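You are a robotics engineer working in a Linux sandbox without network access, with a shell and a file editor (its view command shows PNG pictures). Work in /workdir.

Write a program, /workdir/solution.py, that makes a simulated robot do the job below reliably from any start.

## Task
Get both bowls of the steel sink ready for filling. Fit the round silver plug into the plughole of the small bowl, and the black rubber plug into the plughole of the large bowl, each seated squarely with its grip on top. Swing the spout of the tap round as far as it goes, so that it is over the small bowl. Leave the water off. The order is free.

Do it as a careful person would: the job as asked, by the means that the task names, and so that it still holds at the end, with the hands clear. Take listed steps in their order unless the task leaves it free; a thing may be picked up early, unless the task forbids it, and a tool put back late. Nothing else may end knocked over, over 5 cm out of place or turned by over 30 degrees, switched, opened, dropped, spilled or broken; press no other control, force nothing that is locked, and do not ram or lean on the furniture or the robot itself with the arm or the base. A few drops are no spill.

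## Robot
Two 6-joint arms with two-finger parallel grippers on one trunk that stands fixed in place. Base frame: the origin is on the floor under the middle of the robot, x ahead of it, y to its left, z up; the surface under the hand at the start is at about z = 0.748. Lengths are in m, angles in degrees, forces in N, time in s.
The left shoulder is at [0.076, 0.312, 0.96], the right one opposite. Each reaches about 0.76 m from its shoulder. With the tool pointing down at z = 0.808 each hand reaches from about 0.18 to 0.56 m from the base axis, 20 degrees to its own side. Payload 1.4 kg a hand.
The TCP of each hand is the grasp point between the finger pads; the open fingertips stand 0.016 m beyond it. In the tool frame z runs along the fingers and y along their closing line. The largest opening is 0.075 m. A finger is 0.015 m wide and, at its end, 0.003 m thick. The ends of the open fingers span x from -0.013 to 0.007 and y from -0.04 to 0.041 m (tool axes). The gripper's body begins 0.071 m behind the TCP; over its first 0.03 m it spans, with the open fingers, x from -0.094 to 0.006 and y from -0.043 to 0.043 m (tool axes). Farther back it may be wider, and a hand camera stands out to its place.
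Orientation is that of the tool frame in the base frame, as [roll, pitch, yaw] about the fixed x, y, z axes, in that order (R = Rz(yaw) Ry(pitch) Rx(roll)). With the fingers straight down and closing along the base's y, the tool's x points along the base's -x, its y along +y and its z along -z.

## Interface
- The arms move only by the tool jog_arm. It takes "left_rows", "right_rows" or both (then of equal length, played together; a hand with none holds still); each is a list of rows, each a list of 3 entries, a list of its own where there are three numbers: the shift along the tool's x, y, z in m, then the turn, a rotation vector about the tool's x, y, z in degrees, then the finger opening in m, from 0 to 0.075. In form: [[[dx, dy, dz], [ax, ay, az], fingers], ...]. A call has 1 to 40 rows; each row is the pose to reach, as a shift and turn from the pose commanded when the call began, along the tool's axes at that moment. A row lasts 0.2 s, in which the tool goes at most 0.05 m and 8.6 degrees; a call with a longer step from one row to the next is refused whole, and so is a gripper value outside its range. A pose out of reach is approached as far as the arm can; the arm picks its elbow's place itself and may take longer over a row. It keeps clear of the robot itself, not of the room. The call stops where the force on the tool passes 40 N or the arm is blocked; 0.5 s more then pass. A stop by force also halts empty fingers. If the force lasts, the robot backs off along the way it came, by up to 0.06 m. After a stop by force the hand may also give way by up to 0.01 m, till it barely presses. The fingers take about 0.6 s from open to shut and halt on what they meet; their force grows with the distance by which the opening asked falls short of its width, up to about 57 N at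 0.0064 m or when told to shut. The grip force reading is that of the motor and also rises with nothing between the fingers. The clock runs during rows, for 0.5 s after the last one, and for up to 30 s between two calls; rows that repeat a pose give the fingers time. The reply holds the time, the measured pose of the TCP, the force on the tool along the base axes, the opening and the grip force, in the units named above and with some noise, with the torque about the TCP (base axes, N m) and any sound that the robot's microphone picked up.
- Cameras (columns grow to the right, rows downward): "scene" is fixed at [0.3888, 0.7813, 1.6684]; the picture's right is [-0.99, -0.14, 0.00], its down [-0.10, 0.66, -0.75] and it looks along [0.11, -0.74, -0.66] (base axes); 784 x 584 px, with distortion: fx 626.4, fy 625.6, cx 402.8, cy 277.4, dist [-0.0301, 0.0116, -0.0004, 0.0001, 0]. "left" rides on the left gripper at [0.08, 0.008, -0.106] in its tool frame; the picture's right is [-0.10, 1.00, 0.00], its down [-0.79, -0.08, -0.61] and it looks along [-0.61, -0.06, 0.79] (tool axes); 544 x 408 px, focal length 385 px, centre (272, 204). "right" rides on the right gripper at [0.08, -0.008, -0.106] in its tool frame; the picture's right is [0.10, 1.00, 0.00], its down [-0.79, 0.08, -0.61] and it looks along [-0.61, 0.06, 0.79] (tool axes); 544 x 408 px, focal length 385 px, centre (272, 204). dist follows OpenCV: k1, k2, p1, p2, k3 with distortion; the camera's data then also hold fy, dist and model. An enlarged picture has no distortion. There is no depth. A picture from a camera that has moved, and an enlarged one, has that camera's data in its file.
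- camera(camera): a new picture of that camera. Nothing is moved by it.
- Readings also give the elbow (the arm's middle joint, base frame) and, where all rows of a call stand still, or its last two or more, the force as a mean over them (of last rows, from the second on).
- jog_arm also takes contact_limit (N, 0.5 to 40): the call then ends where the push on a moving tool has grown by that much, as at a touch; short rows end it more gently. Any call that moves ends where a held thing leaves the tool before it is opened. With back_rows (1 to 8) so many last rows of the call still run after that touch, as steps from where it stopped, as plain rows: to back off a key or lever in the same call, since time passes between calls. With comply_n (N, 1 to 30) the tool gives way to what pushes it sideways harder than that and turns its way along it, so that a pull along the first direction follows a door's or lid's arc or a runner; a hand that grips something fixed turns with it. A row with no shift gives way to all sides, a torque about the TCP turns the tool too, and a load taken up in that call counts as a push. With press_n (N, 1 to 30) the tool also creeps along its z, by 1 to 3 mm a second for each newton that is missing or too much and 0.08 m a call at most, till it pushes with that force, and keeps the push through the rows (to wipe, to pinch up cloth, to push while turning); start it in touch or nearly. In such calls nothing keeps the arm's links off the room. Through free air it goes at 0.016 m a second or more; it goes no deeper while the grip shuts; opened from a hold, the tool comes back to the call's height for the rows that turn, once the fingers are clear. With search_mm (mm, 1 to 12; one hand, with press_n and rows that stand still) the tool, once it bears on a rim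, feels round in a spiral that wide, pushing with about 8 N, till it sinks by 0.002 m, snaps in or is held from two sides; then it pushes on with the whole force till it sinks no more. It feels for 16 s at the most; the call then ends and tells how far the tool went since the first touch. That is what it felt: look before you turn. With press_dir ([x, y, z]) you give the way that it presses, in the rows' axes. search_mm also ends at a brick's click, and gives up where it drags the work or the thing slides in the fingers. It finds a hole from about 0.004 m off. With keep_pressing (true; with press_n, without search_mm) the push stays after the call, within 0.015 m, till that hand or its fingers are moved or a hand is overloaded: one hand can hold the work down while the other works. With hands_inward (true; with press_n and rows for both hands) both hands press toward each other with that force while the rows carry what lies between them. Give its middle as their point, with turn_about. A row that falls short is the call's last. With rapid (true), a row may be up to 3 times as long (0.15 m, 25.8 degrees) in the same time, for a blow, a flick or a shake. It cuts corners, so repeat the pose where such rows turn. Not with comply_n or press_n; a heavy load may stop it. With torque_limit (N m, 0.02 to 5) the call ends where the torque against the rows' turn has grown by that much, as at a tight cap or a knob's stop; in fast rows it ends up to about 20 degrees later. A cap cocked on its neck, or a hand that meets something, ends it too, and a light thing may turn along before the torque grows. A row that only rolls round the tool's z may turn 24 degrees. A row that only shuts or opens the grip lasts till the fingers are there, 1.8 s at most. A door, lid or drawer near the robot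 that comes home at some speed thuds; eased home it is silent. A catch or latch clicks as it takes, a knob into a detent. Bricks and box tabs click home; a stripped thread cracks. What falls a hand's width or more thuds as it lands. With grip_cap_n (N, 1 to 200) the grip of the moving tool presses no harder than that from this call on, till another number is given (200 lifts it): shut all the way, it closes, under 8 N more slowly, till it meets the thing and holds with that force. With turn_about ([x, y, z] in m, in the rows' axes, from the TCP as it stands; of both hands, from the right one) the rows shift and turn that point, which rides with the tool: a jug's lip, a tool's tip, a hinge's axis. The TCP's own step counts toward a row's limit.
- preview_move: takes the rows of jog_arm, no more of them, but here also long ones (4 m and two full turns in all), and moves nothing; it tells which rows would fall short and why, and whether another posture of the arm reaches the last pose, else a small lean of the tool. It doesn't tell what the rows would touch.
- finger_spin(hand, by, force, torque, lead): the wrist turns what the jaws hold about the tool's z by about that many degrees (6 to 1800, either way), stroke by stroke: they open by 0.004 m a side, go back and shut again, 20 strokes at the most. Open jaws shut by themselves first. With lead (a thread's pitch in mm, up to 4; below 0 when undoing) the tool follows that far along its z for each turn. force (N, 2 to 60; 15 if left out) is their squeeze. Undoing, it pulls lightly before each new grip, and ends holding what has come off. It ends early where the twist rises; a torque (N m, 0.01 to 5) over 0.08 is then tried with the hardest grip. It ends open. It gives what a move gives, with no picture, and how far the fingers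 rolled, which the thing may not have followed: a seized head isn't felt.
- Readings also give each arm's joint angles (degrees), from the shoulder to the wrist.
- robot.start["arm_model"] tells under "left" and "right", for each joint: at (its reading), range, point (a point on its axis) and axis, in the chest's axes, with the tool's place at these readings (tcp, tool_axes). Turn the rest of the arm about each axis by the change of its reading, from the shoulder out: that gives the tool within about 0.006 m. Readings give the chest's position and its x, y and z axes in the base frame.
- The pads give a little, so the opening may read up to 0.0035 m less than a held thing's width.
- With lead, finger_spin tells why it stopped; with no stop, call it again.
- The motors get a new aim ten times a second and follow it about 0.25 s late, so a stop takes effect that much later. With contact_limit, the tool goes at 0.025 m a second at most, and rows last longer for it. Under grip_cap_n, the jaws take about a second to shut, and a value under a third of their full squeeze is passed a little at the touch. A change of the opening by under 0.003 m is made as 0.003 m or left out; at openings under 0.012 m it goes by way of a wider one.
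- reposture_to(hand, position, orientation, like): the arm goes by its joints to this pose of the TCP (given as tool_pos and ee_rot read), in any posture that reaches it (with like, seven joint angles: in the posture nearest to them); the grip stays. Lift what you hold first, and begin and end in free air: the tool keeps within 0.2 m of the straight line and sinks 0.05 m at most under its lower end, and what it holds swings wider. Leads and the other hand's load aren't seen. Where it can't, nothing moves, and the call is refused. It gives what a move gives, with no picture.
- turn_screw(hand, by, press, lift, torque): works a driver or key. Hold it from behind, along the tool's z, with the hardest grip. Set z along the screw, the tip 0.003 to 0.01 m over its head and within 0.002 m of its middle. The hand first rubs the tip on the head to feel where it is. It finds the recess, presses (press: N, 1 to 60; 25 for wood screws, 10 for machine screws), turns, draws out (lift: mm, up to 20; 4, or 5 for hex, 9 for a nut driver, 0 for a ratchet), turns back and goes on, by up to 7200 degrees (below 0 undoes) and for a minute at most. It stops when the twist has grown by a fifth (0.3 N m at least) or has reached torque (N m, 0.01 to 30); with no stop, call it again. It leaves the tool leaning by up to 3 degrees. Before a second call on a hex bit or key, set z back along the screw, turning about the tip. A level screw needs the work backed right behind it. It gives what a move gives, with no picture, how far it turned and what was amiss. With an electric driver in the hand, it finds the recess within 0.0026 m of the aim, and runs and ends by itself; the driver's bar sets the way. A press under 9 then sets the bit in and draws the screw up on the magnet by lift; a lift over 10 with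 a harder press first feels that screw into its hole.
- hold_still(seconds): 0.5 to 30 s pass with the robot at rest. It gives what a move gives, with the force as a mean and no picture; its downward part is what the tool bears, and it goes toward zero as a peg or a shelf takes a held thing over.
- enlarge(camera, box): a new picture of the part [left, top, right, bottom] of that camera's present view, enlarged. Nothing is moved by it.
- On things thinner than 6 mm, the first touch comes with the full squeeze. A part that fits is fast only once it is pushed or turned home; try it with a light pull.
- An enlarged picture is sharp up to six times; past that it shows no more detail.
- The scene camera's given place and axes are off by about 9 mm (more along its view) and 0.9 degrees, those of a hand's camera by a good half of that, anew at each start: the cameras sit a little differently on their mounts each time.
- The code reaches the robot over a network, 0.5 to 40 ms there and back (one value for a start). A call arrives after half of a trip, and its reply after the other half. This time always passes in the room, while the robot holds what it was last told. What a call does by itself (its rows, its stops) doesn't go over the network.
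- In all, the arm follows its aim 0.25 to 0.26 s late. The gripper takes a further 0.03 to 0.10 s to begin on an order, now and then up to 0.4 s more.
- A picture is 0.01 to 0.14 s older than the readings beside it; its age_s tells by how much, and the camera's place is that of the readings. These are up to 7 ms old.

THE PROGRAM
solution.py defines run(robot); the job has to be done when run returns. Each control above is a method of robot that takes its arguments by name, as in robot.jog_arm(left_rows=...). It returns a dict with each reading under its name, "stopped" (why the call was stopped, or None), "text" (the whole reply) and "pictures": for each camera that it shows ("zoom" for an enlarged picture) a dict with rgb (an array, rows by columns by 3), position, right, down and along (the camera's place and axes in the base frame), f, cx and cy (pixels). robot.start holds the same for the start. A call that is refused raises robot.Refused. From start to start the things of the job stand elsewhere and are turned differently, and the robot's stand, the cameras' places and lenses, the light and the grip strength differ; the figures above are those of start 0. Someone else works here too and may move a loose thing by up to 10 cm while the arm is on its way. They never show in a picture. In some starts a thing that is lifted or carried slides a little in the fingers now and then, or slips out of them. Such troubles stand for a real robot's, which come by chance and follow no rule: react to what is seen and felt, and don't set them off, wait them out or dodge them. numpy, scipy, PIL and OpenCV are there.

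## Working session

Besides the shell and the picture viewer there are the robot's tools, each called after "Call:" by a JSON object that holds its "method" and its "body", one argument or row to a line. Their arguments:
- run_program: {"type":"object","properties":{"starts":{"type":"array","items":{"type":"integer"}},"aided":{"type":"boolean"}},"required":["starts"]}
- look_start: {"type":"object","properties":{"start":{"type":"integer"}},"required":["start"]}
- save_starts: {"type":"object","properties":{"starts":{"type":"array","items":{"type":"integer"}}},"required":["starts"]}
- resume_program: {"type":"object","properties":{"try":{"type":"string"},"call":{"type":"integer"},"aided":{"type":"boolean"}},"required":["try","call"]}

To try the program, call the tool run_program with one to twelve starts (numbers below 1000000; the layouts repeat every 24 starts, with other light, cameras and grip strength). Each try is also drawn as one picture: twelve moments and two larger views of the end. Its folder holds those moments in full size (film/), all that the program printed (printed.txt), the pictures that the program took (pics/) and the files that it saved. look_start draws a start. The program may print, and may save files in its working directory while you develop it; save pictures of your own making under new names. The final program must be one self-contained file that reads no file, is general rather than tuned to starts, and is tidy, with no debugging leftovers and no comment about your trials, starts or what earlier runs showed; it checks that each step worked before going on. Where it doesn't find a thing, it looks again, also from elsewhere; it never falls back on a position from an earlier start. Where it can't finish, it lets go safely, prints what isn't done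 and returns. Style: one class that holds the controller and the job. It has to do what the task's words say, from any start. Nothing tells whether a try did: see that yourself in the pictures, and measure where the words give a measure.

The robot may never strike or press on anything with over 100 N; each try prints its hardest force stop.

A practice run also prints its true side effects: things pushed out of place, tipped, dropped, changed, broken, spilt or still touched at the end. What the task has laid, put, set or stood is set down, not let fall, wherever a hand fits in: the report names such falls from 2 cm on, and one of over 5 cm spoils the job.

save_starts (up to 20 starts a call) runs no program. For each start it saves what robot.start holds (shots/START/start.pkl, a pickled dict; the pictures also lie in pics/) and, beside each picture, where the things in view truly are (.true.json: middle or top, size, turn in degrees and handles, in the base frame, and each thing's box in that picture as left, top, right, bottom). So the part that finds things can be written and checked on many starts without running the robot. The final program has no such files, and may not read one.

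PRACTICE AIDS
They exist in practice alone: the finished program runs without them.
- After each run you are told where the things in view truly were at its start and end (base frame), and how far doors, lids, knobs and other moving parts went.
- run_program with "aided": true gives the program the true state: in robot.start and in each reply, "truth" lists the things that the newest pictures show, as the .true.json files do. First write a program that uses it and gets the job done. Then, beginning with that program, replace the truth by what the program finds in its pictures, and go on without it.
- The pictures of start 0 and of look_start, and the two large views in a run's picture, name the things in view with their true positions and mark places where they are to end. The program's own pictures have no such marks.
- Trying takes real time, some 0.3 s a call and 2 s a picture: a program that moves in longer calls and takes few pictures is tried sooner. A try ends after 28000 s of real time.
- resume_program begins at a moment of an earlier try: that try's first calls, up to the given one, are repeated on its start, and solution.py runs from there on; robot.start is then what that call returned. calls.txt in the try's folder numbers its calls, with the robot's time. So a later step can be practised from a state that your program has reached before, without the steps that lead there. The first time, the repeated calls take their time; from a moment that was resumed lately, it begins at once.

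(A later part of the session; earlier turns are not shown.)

```bash
cd /workdir/dev; cat build.sh; wc -l src/*; cat src/a_head.py
```

```text
#!/bin/bash
cd /workdir/dev; cat src/a_head.py src/b_job.py > main.py
if [ "$1" = final ]; then cp main.py ../solution.py; else cat main.py src/c_debug.py > ../solution.py; fi
python -m py_compile ../solution.py
  471 src/a_head.py
  630 src/b_job.py
   76 src/c_debug.py
 1177 total
"""Fits both plugs into their plugholes and swings the tap's spout over the small bowl.

The job is planned in the sink's frame: base axes, with the origin at the large bowl's plughole.
A pose is [x, y, z, heading, lean, bank] in metres and degrees; lean tips the fingers forward
from straight down. Things are found by laying the outlines of their shapes on the pictures.
"""
from types import SimpleNamespace

import cv2
import numpy as np
from scipy.optimize import least_squares
from scipy.spatial.transform import Rotation

UP = np.array([0.0, 0.0, 1.0])

# The sink. A bowl is (middle, half size at the rim, corner radius); its plughole is in the middle.
FLOOR_HEIGHT = 0.748
RIM = 0.155
RIB = 0.003
TAPER = 0.025
LARGE_BOWL = (np.array([0.0, 0.0, 0.0]), np.array([0.19, 0.206]), 0.09)
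SMALL_BOWL = (np.array([-0.03, 0.405, 0.0]), np.array([0.16, 0.147]), 0.07)
SINK_SPAN = (-0.221, 0.289, -0.254, 0.954)
COUNTER_FRONT, BACK_WALL = -0.245, 0.35
BOTTLES_SIDE, BOTTLES_TOP = -0.30, 0.35
FLANGE, DOT_CIRCLE, DOT_RADIUS = 0.0394, 0.02, 0.0045

# Rods are (end, end, radius). The spout's are given from the tap's foot, with the spout along x.
TAP = np.array([0.207, 0.22, RIM])
FIXED_RODS = [(TAP, TAP + [0, 0, 0.11], 0.027),
              (TAP + [0, 0, 0.115], TAP + [-0.045, -0.089, 0.138], 0.014),
              ([0.04, 0.121, 0.005], [0.08, 0.121, 0.005], 0.022),
              ([0.08, 0.121, 0.015], [0.17, 0.121, 0.135], 0.012)]
SPOUT_RODS = [([0.024, 0, 0.032], [0.19, 0, 0.162], 0.008),
              ([0.19, 0, 0.162], [0.222, 0, 0.163], 0.008),
              ([0.224, 0, 0.148], [0.224, 0, 0.16], 0.01)]
NOZZLE = np.array([0.224, 0.0, 0.153])

# A plug is a stack of turned parts, each (is dark, [(radius, height), ...]).
SILVER_PARTS = [(False, [(0.0334, 0.0), (0.034, 0.004)]),
                (False, [(0.034, 0.0042), (0.005, 0.008)]),
                (False, [(0.006, 0.0085), (0.0045, 0.0174)]),
                (False, [(0.0047, 0.017), (0.0098, 0.0196), (0.009, 0.025), (0.0065, 0.027)])]
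BLACK_PARTS = [(True, [(0.0339, 0.0), (0.0352, 0.011), (0.012, 0.022)]),
               (False, [(0.0129, 0.0246), (0.0154, 0.0259), (0.0132, 0.0265)]),
               (True, [(0.0073, 0.026), (0.0117, 0.05), (0.0098, 0.056)])]

# Level spots on each plug's side of the sink: where to look for it, and where to stand it for a new hold.
SILVER_SPOTS = [[-0.12, 0.65, RIM + RIB], [-0.12, 0.8, RIM + RIB], [0.03, 0.65, RIM + RIB], [0.03, 0.8, RIM + RIB],
                [0.05, 0.4, 0], [-0.03, 0.47, 0], [-0.03, 0.34, 0]]
BLACK_SPOTS = [[0.08, 0, 0], [0, -0.09, 0], [0, 0.09, 0], [-0.08, 0, 0]]

# The hand, in tool axes. A finger's y counts outward from its pad; balls are (x, y, z, radius).
# BITE is where a plug's knob lies between the pads.
FINGER_OUTLINE = np.array([[0.0048, 0.0193, -0.0376], [0.0049, 0.0078, -0.0106], [0.0051, 0.0028, 0.0164],
                           [0.0047, 0.0, 0.0156], [-0.0056, 0.0, 0.0157], [-0.0188, 0.0001, 0.0016],
                           [-0.044, 0.002, -0.0251]])
FINGER_BALLS = np.array([[0.0, 0.002, 0.011, 0.006], [-0.009, 0.004, -0.008, 0.013], [-0.018, 0.008, -0.035, 0.022]])
BODY_BALLS = np.array([[x, y, -0.08, 0.028] for x in (-0.015, -0.073) for y in (-0.025, 0.025)]
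                      + [[0.04, 0, -0.122, 0.015], [-0.044, 0, -0.12, 0.035], [-0.044, 0, -0.17, 0.035]])
CAMERA_BALL = np.array([0.09, 0.008, -0.118, 0.021])
RACK_ROW = 335
OPEN = 0.06
BITE = np.array([-0.004, 0.0, 0.005])

# The arm. LAG is how far friction keeps each joint behind its command, in degrees.
WRIST = np.array([-0.044, 0.0, -0.1666])
MOTOR_OUT, LINK_RADIUS = 0.068, 0.04
SHOULDER_OUT, UPPER_ARM, FOREARM, WRIST_LINK, ELBOW_ZERO = 0.02, 0.264, 0.2522, 0.074, 13.77
JOINT_RANGE = np.array([[-148, 148], [-88, 118], [2, 175], [-88, 88], [2, 178], [-118, 118]])
LAG = np.array([0.15, 0.85, 0.4, 0.3, 0.25, 0.15])

# Planning. Tightness is 0 with ROOM to spare and 1 at a touch or at the end of the arm's reach.
ROOM = 0.035
TOO_TIGHT = 0.8
POSE_SCALE = np.array([1, 1, 1, 0.003, 0.003, 0.003])


def turn(rotvec):
    return cv2.Rodrigues(np.asarray(rotvec, float))[0]


def unit(v):
    return v / np.maximum(np.linalg.norm(v, axis=-1, keepdims=True), 1e-12)


def angle_between(a, b):
    return np.arccos(np.clip((unit(a) * unit(b)).sum(-1), -1, 1))


def tilt_to(axis):
    """The shortest rotation that takes the vertical to an axis."""
    return turn(unit(np.cross(UP, axis)) * angle_between(UP, axis))


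def lattice(*axes):
    return np.stack(np.meshgrid(*axes, indexing="ij"), -1).reshape(-1, len(axes))


def about(reach, step):
    return np.arange(-reach, reach + step / 2, step)


def ring(radius, z, count=40):
    a = np.arange(count) * 2 * np.pi / count
    return np.column_stack([radius * np.cos(a), radius * np.sin(a), np.full(count, z)])


def rounded_box(x0, x1, y0, y1, radius):
    """The corners of a rounded rectangle at the height of the rim."""
    middles = [(x1 - radius, y1 - radius), (x0 + radius, y1 - radius),
               (x0 + radius, y0 + radius), (x1 - radius, y0 + radius)]
    return np.vstack([np.roll(ring(radius, RIM, 32), -8 * i, 0)[:9] + [x, y, 0] for i, (x, y) in enumerate(middles)])


def along_path(corners, step, closed=False):
    """Evenly spaced points and unit tangents along a polyline."""
    corners = np.vstack([corners, corners[:1]]) if closed else np.asarray(corners, float)
    run = np.r_[0, np.cumsum(np.linalg.norm(np.diff(corners, axis=0), axis=1))]
    at = np.arange(step / 2, run[-1], step)
    leg = np.searchsorted(run, at) - 1
    tangents = unit(corners[leg + 1] - corners[leg])
    return corners[leg] + tangents * (at - run[leg])[:, None], tangents


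def joined(pieces):
    return tuple(np.concatenate(column) for column in zip(*pieces))


def minimise(cost, mean, spread, rounds=14, count=160):
    """Cross-entropy search; cost takes a stack of candidates. Gives the best one and its cost."""
    random, best = np.random.default_rng(0), mean
    for _ in range(rounds):
        tries = np.concatenate([[best, mean], mean + spread * random.standard_normal((count,) + mean.shape)])
        costs = cost(tries)
        elite = tries[np.argsort(costs)[:count // 8]]
        best, spread, mean = elite[0], 0.3 * spread + 0.7 * np.sqrt(((elite - mean) ** 2).mean(0)), elite.mean(0)
    return best, costs.min()


def inside_bowl(points, bowl):
    """Level distance from a bowl's wall, positive inside."""
    middle, half, corner = bowl
    over = np.abs(points[..., :2] - middle[:2]) - (half - corner)
    outside = np.hypot(*np.moveaxis(np.maximum(over, 0), -1, 0)) + np.minimum(over.max(-1), 0)
    return corner - outside - TAPER * np.clip(1 - points[..., 2] / RIM, 0, 1)


def wall_distance(points):
    """Distance from the counter, the bowls' walls and what stands around the sink."""
    x, y, z = np.moveaxis(points, -1, 0)
    gap = np.maximum(np.maximum(inside_bowl(points, LARGE_BOWL), inside_bowl(points, SMALL_BOWL)), COUNTER_FRONT - x)
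    counter = np.where(z > RIM, np.hypot(np.maximum(gap, 0), z - RIM), np.maximum(gap, z - RIM))
    return np.minimum(np.minimum(counter, BACK_WALL - x), np.maximum(y - BOTTLES_SIDE, z - BOTTLES_TOP))


def rod_distance(points, rods):
    flat, nearest = points.reshape(-1, 3), np.inf
    for a, b, radius in rods:
        rel, way = flat - a, np.subtract(b, a)
        rel -= np.clip(rel @ way / (way @ way), 0, 1)[:, None] * way
        nearest = np.minimum(nearest, np.sqrt(np.einsum("ij,ij->i", rel, rel)) - radius)
    return nearest.reshape(points.shape[:-1])


def on_spout(points, heading):
    return np.asarray(points) @ turn(np.radians(heading) * UP).T + TAP


def standing_places(y0, y1):
    """Every place on a stretch of the sink, short of the tap, where a plug can stand."""
    places = lattice(np.arange(SINK_SPAN[0], TAP[0] - 0.04, 0.004), np.arange(y0, y1, 0.004), [0.0])
    gap = np.maximum(inside_bowl(places, LARGE_BOWL), inside_bowl(places, SMALL_BOWL))
    return np.vstack([places[gap > 0.02], places[gap < -TAPER] + (RIM + RIB) * UP])


def orientation(poses):
    angles = np.reshape(poses, (-1, 6))[:, [3, 5, 4]] * [1, 1, -1] + [0, 0, 180]
    return Rotation.from_euler("ZXY", angles, degrees=True).as_matrix().reshape(np.shape(poses)[:-1] + (3, 3))


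def pose_of(position, axes):
    heading, bank, pitch = Rotation.from_matrix(axes).as_euler("ZXY", degrees=True)
    return np.r_[position, heading, -pitch % 360 - 180, bank]


def holding(place, point, angles):
    """Poses with the given angles that bring a point of the tool's frame to a place."""
    poses = np.concatenate([np.zeros_like(angles), angles], -1)
    poses[..., :3] = place - orientation(poses) @ point
    return poses


def raised(poses, height):
    return poses + np.array([0, 0, height, 0, 0, 0])


def between(corners, step):
    """Poses along straight legs through the given ones, without the first."""
    counts = np.ceil(np.linalg.norm(np.diff(corners, axis=0) * POSE_SCALE, axis=1) / step + 1e-9).astype(int)
    return np.vstack([np.linspace(a, b, n + 1)[1:] for a, b, n in zip(corners, corners[1:], counts)])


def solve_arm(position, axes):
    """Joint angles, stretch and points on the wrist and forearm for tool poses, all from the arm's first joint."""
    hub, z = position + axes @ WRIST, axes[..., 2]
    out = unit(hub * [1, 1, 0])
    pitch = np.arctan2((z * out).sum(-1), z[..., 2])[..., None] % (2 * np.pi)
    wrist = hub - WRIST_LINK * (np.sin(pitch) * out + np.cos(pitch) * UP)
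    level = np.cos(pitch) * out - np.sin(pitch) * UP
    r, h = (wrist * out).sum(-1) - SHOULDER_OUT, wrist[..., 2]
    stretch = np.hypot(r, h)
    upper = np.arctan2(r, h) - np.arccos(np.clip(
        (stretch ** 2 + UPPER_ARM ** 2 - FOREARM ** 2) / (2 * stretch * UPPER_ARM), -1, 1))
    elbow_r, elbow_h = UPPER_ARM * np.sin(upper), UPPER_ARM * np.cos(upper)
    lower = np.arctan2(r - elbow_r, h - elbow_h) + np.radians(ELBOW_ZERO)
    swing = np.arccos(np.clip(-(z * np.cross(UP, out)).sum(-1), -1, 1))
    roll = np.arctan2((axes[..., 0] * np.cross(z, level)).sum(-1), (axes[..., 0] * level).sum(-1))
    joints = [np.arctan2(out[..., 1], out[..., 0]), upper, lower - upper, pitch[..., 0] - lower, swing, roll]
    elbow = (SHOULDER_OUT + elbow_r)[..., None] * out + elbow_h[..., None] * UP
    links = [hub + 0.25 * (wrist - hub) - MOTOR_OUT * level] + [wrist + share * (elbow - wrist) for share in (0, 0.25, 0.5)]
    return np.degrees(np.stack(joints, -1)), stretch, np.stack(links, -2)


def place_tool(joints):
    """The tool's position and axes for joint angles; the inverse of solve_arm."""
    base, upper, elbow, wrist, swing, roll = np.radians(joints)
    angles = np.array([upper, upper + elbow - np.radians(ELBOW_ZERO), upper + elbow + wrist])
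    links = np.array([UPPER_ARM, FOREARM, WRIST_LINK])
    hub = turn(base * UP) @ [SHOULDER_OUT + links @ np.sin(angles), 0, links @ np.cos(angles)]
    axes = turn(base * UP) @ Rotation.from_euler("YXZ", [angles[2], np.pi / 2 - swing, roll]).as_matrix()
    return hub - axes @ WRIST, axes


def make_view(picture):
    """A picture with its camera model; the columns of axes are right, down and along."""
    u, _, vt = np.linalg.svd(np.column_stack([picture["right"], picture["down"], picture["along"]]))
    rgb = np.asarray(picture["rgb"])
    return SimpleNamespace(
        origin=np.array(picture["position"], float), axes=u @ vt,
        focal=np.array([picture["f"], picture.get("fy", picture["f"])]),
        centre=np.array([picture["cx"], picture["cy"]]) - 0.5, bend=picture.get("dist", (0, 0))[:2],
        log=np.log(rgb.astype(np.float32) + 10), free=np.ones(rgb.shape[:2], np.uint8), slopes={})


def project(view, points):
    local = (points - view.origin) @ view.axes
    xy = local[..., :2] / np.maximum(local[..., 2:], 1e-3)
    r2 = np.minimum(xy[..., :1] ** 2 + xy[..., 1:] ** 2, 1)
    return xy * (1 + view.bend[0] * r2 + view.bend[1] * r2 * r2) * view.focal + view.centre


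def blank(view, points, margin):
    """Marks what a convex thing covers in a picture, and a margin of pixels round it, as not usable."""
    hull = cv2.convexHull(project(view, points).round().astype(np.int32))
    cv2.fillConvexPoly(view.free, hull, 0)
    cv2.polylines(view.free, [hull], True, 0, 2 * margin + 1)


def pixels_per_mm(view, point):
    return 0.001 * view.focal[0] / np.linalg.norm(point - view.origin)


def sample(image, uv):
    """An image's values at pixel positions of any shape; zero outside it."""
    flat = np.clip(uv.reshape(-1, 2), -9, 9999).astype(np.float32)
    values = cv2.remap(image, np.resize(flat, (len(flat) // 1024 + 1, 1024, 2)), None, cv2.INTER_LINEAR)
    return values.reshape((-1,) + image.shape[2:])[:len(flat)].reshape(uv.shape[:-1] + image.shape[2:])


def slopes(view, blur):
    """Two images: the brightness gradient with a usable flag, and the colour structure tensor."""
    blur = round(float(np.clip(blur, 0.8, 5)), 1)
    if blur not in view.slopes:
        smooth = cv2.GaussianBlur(view.log, (0, 0), blur)
        smooth += 0.5 * (smooth - smooth.mean(2, keepdims=True))
        gx, gy = (cv2.Sobel(smooth, cv2.CV_32F, a, 1 - a, scale=blur / 8) for a in (1, 0))
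        usable = cv2.erode(view.free, np.ones((int(2 * blur) * 2 + 1,) * 2, np.uint8), borderValue=0)
        layers = [a.mean(2) * usable for a in (gx, gy, np.ones_like(gx), gx * gx - gy * gy, 2 * gx * gy, gx * gx + gy * gy)]
        view.slopes[blur] = np.dstack(layers[:3]), np.dstack(layers[3:])
    return view.slopes[blur]


def edge_normals(view, points, tangents):
    uv = project(view, points)
    way = unit(project(view, points + 1e-4 * tangents) - uv)
    return uv, np.stack([way[..., 1], -way[..., 0]], -1)


def edge_match(view, blur, uv, normals, dark):
    """For each outline point: how well an edge runs through it (-1 to 1), its strength, and if it is in sight."""
    (gx, gy, seen), (plus, cross, energy) = (np.moveaxis(sample(image, uv), -1, 0) for image in slopes(view, blur))
    nx, ny, level = normals[..., 0], normals[..., 1], energy + 0.012 ** 2
    aligned = (plus * (nx * nx - ny * ny) + cross * 2 * nx * ny) / level
    outward = (gx * nx + gy * ny) / np.sqrt(level)
    return np.where(dark, outward * outward * outward, aligned), energy, seen


def outline_scores(view, blur, outline, shifts):
    """How well an outline lies on the picture's edges at each shift; a mostly hidden one scores low."""
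    points, tangents, dark = outline
    scores = []
    for batch in np.array_split(shifts, len(shifts) // 1000 + 1):
        match, _, seen = edge_match(view, blur, *edge_normals(view, batch[:, None] + points, tangents), dark)
        scores.append(match.sum(1) / np.maximum(seen.sum(1), 0.5 * len(points) + 1))
    return np.concatenate(scores)


def fit_outline(view, outline, move, spread, reaches):
    """Pulls a model's outline onto the picture's edges; gives the parameters and the score.

    outline(x) gives the model's points, tangents and dark-inside flags, move(x, points) places them,
    spread holds the prior deviations of x about zero, and reaches the search widths in pixels."""
    def placed(x):
        points, tangents, dark = outline(x)
        return points, (move(x, points), move(x, points + tangents) - move(x, points), dark)

    x = np.zeros(len(spread))
    for reach in reaches:
        points, (at, tangents, dark) = placed(x)
        uv, normals = edge_normals(view, at, tangents)
        steps = np.linspace(-2.5, 2.5, 21) * max(reach, 1)
        match, energy, seen = edge_match(view, 0.8 if reach < 2.5 else 1.5,
                                         uv[:, None] + steps[:, None] * normals[:, None], normals[:, None], dark[:, None])
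        strength = energy ** 0.2 * np.maximum(match, 0)
        before, middle, after = strength[:, :-2], strength[:, 1:-1], strength[:, 2:]
        peaks = middle * (middle >= before) * (middle > after)
        best = np.arange(len(uv)), (peaks * np.exp(-0.5 * (steps[1:-1] / reach) ** 2)).argmax(1)
        vertex = 0.5 * (after - before)[best] / ((2 * middle - before - after)[best] + 1e-9)
        target = steps[1:-1][best[1]] + (steps[1] - steps[0]) * np.clip(vertex, -0.5, 0.5)
        trust = (peaks[best] > 0) * match[:, 1:-1][best] ** 2 * (seen.min(1) > 0.99)
        jacobian = np.stack([((project(view, move(x + 1e-5 * e, points)) - uv) * normals).sum(1) / 1e-5
                             for e in np.eye(len(x))], 1)
        step = np.zeros_like(x)
        for _ in range(4):
            weight = trust / (1 + ((target - jacobian @ step) / (0.7 * reach)) ** 2) / (2 * reach) ** 2
            step = np.linalg.solve(jacobian.T @ (jacobian * weight[:, None]) + np.diag(spread ** -2.0),
                                   jacobian.T @ (weight * target) - x / spread ** 2)
        x = x + step
    return x, outline_scores(view, 1.0, placed(x)[1], np.zeros((1, 3)))[0]


def align_camera(view, edges, shifts, spread):
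    """The camera's origin and axes in the frame of a model with known edges, and the score of the fit."""
    outline = edges + (np.zeros(len(edges[0]), bool),)
    shift = shifts[outline_scores(view, 2.0, outline, shifts).argmax()]
    x, score = fit_outline(view, lambda x: outline,
                           lambda x, p: (p + shift - view.origin) @ turn(x[3:]).T + view.origin + x[:3],
                           np.repeat(spread, 3), [4, 4, 3, 3, 2, 2, 1.5, 1.5, 1, 1])
    return view.origin - shift - x[:3] @ turn(x[3:]), turn(x[3:]).T @ view.axes, score


def silhouette(view, parts, place, step):
    """The visible outline of convex parts, each (is dark, points), of which later ones hide earlier ones."""
    hulls = []
    for _, cloud in parts:
        uv = project(view, place(cloud)).astype(np.float32)
        order = cv2.convexHull(uv, returnPoints=False)[:, 0]
        hulls.append((cloud[order], uv[order]))
    pieces = []
    for i, (dark, _) in enumerate(parts):
        points, tangents = along_path(hulls[i][0], step, closed=True)
        uv, keep = project(view, place(points)), np.ones(len(points), bool)
        for _, other in hulls[i + 1:] + (hulls[:i] if dark else []):
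            side, rel = np.roll(other, -1, 0) - other, uv[:, None] - other
            keep &= (side[:, 0] * rel[..., 1] - side[:, 1] * rel[..., 0]).min(1) < 0
        pieces.append((points[keep], tangents[keep], np.full(keep.sum(), dark)))
    return joined(pieces)


def sink_edges():
    pieces = [along_path(rounded_box(x - a, x + a, y - b, y + b, corner), 0.012, True)
              for (x, y, _), (a, b), corner in (LARGE_BOWL, SMALL_BOWL)]
    pieces.append(along_path(rounded_box(*SINK_SPAN, 0.1), 0.02, True))
    pieces += [along_path([[x, 0.58, RIM], [x, 0.88, RIM]], 0.04) for x in 0.209 - 0.038 * np.arange(11)]
    for middle, _, _ in (LARGE_BOWL, SMALL_BOWL):
        pieces += [along_path(ring(DOT_RADIUS, 0) + middle + dot, 0.005, True) for dot in ring(DOT_CIRCLE, 0, 12)[1::2]]
    return joined(pieces)


def both_fingers(rows, opening):
    """Rows that start with x, y, z on a finger, for the two fingers at an opening."""
    side = np.arange(rows.shape[1]) == 1
    return [np.where(side, sign * (rows + opening / 2), rows) for sign in (1, -1)]


def wrong_tone(view, parts, feet, tilt):
    """For a bright plug: whether its disc at each of the feet would be much darker than the steel around it."""
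    disc, around = (np.median(sample(view.log, project(view, feet[:, None] + ring(r, z, 12) @ tilt.T)).mean(-1), 1)
                    for r, z in ((0.026, 0.008), (0.05, 0.0)))
    return (around - disc > 0.6) & (not parts[0][0])


def find_plug(view, parts, places, axis=UP):
    """Looks for a plug with its foot near any of the places; gives its foot, its axis and the score."""
    tilt = tilt_to(axis)
    tiles = np.unique(np.floor((places - places.min(0)) / 0.09), axis=0, return_inverse=True)[1].ravel()
    peaks = []
    for tile in range(tiles.max() + 1):
        feet = places[tiles == tile]
        points, tangents, dark = silhouette(view, parts, lambda p: p @ tilt.T + feet.mean(0), 0.005)
        scores = outline_scores(view, 1.5 * pixels_per_mm(view, feet.mean(0)),
                                (points @ tilt.T, tangents @ tilt.T, dark), feet) - wrong_tone(view, parts, feet, tilt)
        peaks.append((scores.max(), feet[scores.argmax()]))
    fits = []
    for _, foot in sorted(peaks, key=lambda peak: -peak[0])[:3]:
        def move(x, points):
            return points @ (turn(tilt @ [x[3], x[4], 0]) @ tilt).T + foot + x[:3]

        reaches = np.array([3, 2.5, 2.5, 2, 2, 1.5, 1.5, 1, 1, 0.7, 0.7, 0.5]) * pixels_per_mm(view, foot)
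        x, score = fit_outline(view, lambda x: silhouette(view, parts, lambda p: move(x, p), 0.0015), move,
                               np.array([0.015, 0.015, 0.015, 0.1, 0.1]), np.maximum(reaches, 0.7))
        found = foot + x[:3]
        fits.append((found, move(x, UP) - found, score - wrong_tone(view, parts, found[None], tilt)[0]))
    return max(fits, key=lambda fit: fit[2])


def find_plughole(view, expected):
    """The place and axes of the plughole's ring of dark dots, or None if too few of them show."""
    size = 1000 * DOT_RADIUS * pixels_per_mm(view, expected)
    kernel = cv2.getStructuringElement(cv2.MORPH_ELLIPSE, (int(2 * size) * 2 + 1,) * 2)
    dark = cv2.morphologyEx(cv2.GaussianBlur(view.log.mean(2), (0, 0), 1), cv2.MORPH_BLACKHAT, kernel) > 0.4
    _, labels, stats, middles = cv2.connectedComponentsWithStats(dark.astype(np.uint8))
    usable = cv2.erode(view.free, np.ones((3, 3), np.uint8), borderValue=0)
    area = stats[:, 4] / (np.pi * size ** 2)
    whole = np.bincount(labels[usable == 0], minlength=len(area)) == 0
    blobs = middles[whole & (area > 0.3) & (area < 1.6) & (stats[:, 2:4].max(1) < 3.2 * size)]
    rays = np.column_stack([(blobs - view.centre) / view.focal, np.ones(len(blobs))]) @ view.axes.T
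    spots = view.origin + rays * (expected[2] - view.origin[2]) / np.minimum(rays[:, 2:], -0.01)
    dots = ring(DOT_CIRCLE, 0, 12)[1::2]
    guesses = (spots[:, None] - dots).reshape(-1, 3)
    guesses = guesses[np.linalg.norm(guesses - expected, axis=1) < 0.1]
    if not len(guesses):
        return None
    misses = np.linalg.norm(guesses[:, None, None] + dots[:, None] - spots, axis=-1)
    best = np.minimum(misses.min(2), 0.009).sum(1).argmin()
    shown = misses[best].min(1) < 0.009
    seen = blobs[misses[best].argmin(1)]
    for used in [shown] + [shown & (np.arange(6) != left_out) for left_out in range(6)]:
        if used.sum() >= 5:
            fit = least_squares(lambda x: np.r_[(project(view, dots @ turn(x[3:]).T + x[:3]) - seen)[used].ravel(), x[3:]],
                                np.r_[guesses[best], 0, 0, 0])
            if np.abs(fit.fun).max() < 0.8:
                return fit.x[:3], turn(fit.x[3:])
    return None


def trace_plughole(view, expected, reach):
    """The middle of a partly covered plughole near a place on the floor, by its flange and dots, and the score."""
    circles = [ring(FLANGE, 0)] + [ring(DOT_RADIUS, 0) + dot for dot in ring(DOT_CIRCLE, 0, 12)[1::2]]
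    points, tangents = joined(along_path(circle[::-1], 0.002, True) for circle in circles)
    outline = points, tangents, np.linalg.norm(points, axis=1) < 0.03
    places = expected + lattice(about(reach, 0.001), about(reach, 0.001), [0.0, 0.002])
    size = pixels_per_mm(view, expected)
    place = places[outline_scores(view, 0.7 * size, outline, places).argmax()]
    shift, score = fit_outline(view, lambda x: outline, lambda x, p: p + place + x, np.array([0.01, 0.01, 0.002]),
                               np.array([1, 1, 0.7, 0.7, 0.5]) * size)
    return place + shift, score


def find_spout(view, headings):
    """The heading at which the spout's outline fits best, and the score; nozzle and tube count alike."""
    ball = np.vstack([ring(np.cos(a), np.sin(a), 16) for a in np.radians(about(80, 20))])
    parts = [(False, np.vstack([radius * ball + a, radius * ball + b])) for a, b, radius in SPOUT_RODS]
    scores = []
    for heading in headings:
        points, tangents, dark = silhouette(view, parts, lambda p: on_spout(p, heading), 0.002)
        thin = (points[:, 0] > 0.17) | (np.arange(len(points)) % 4 == 0)
        outline = on_spout(points[thin], heading), on_spout(tangents[thin], heading) - TAP, dark[thin]
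        scores.append(outline_scores(view, pixels_per_mm(view, TAP), outline, lattice(*[about(0.004, 0.002)] * 3)).max())
    return headings[np.argmax(scores)], max(scores)
```

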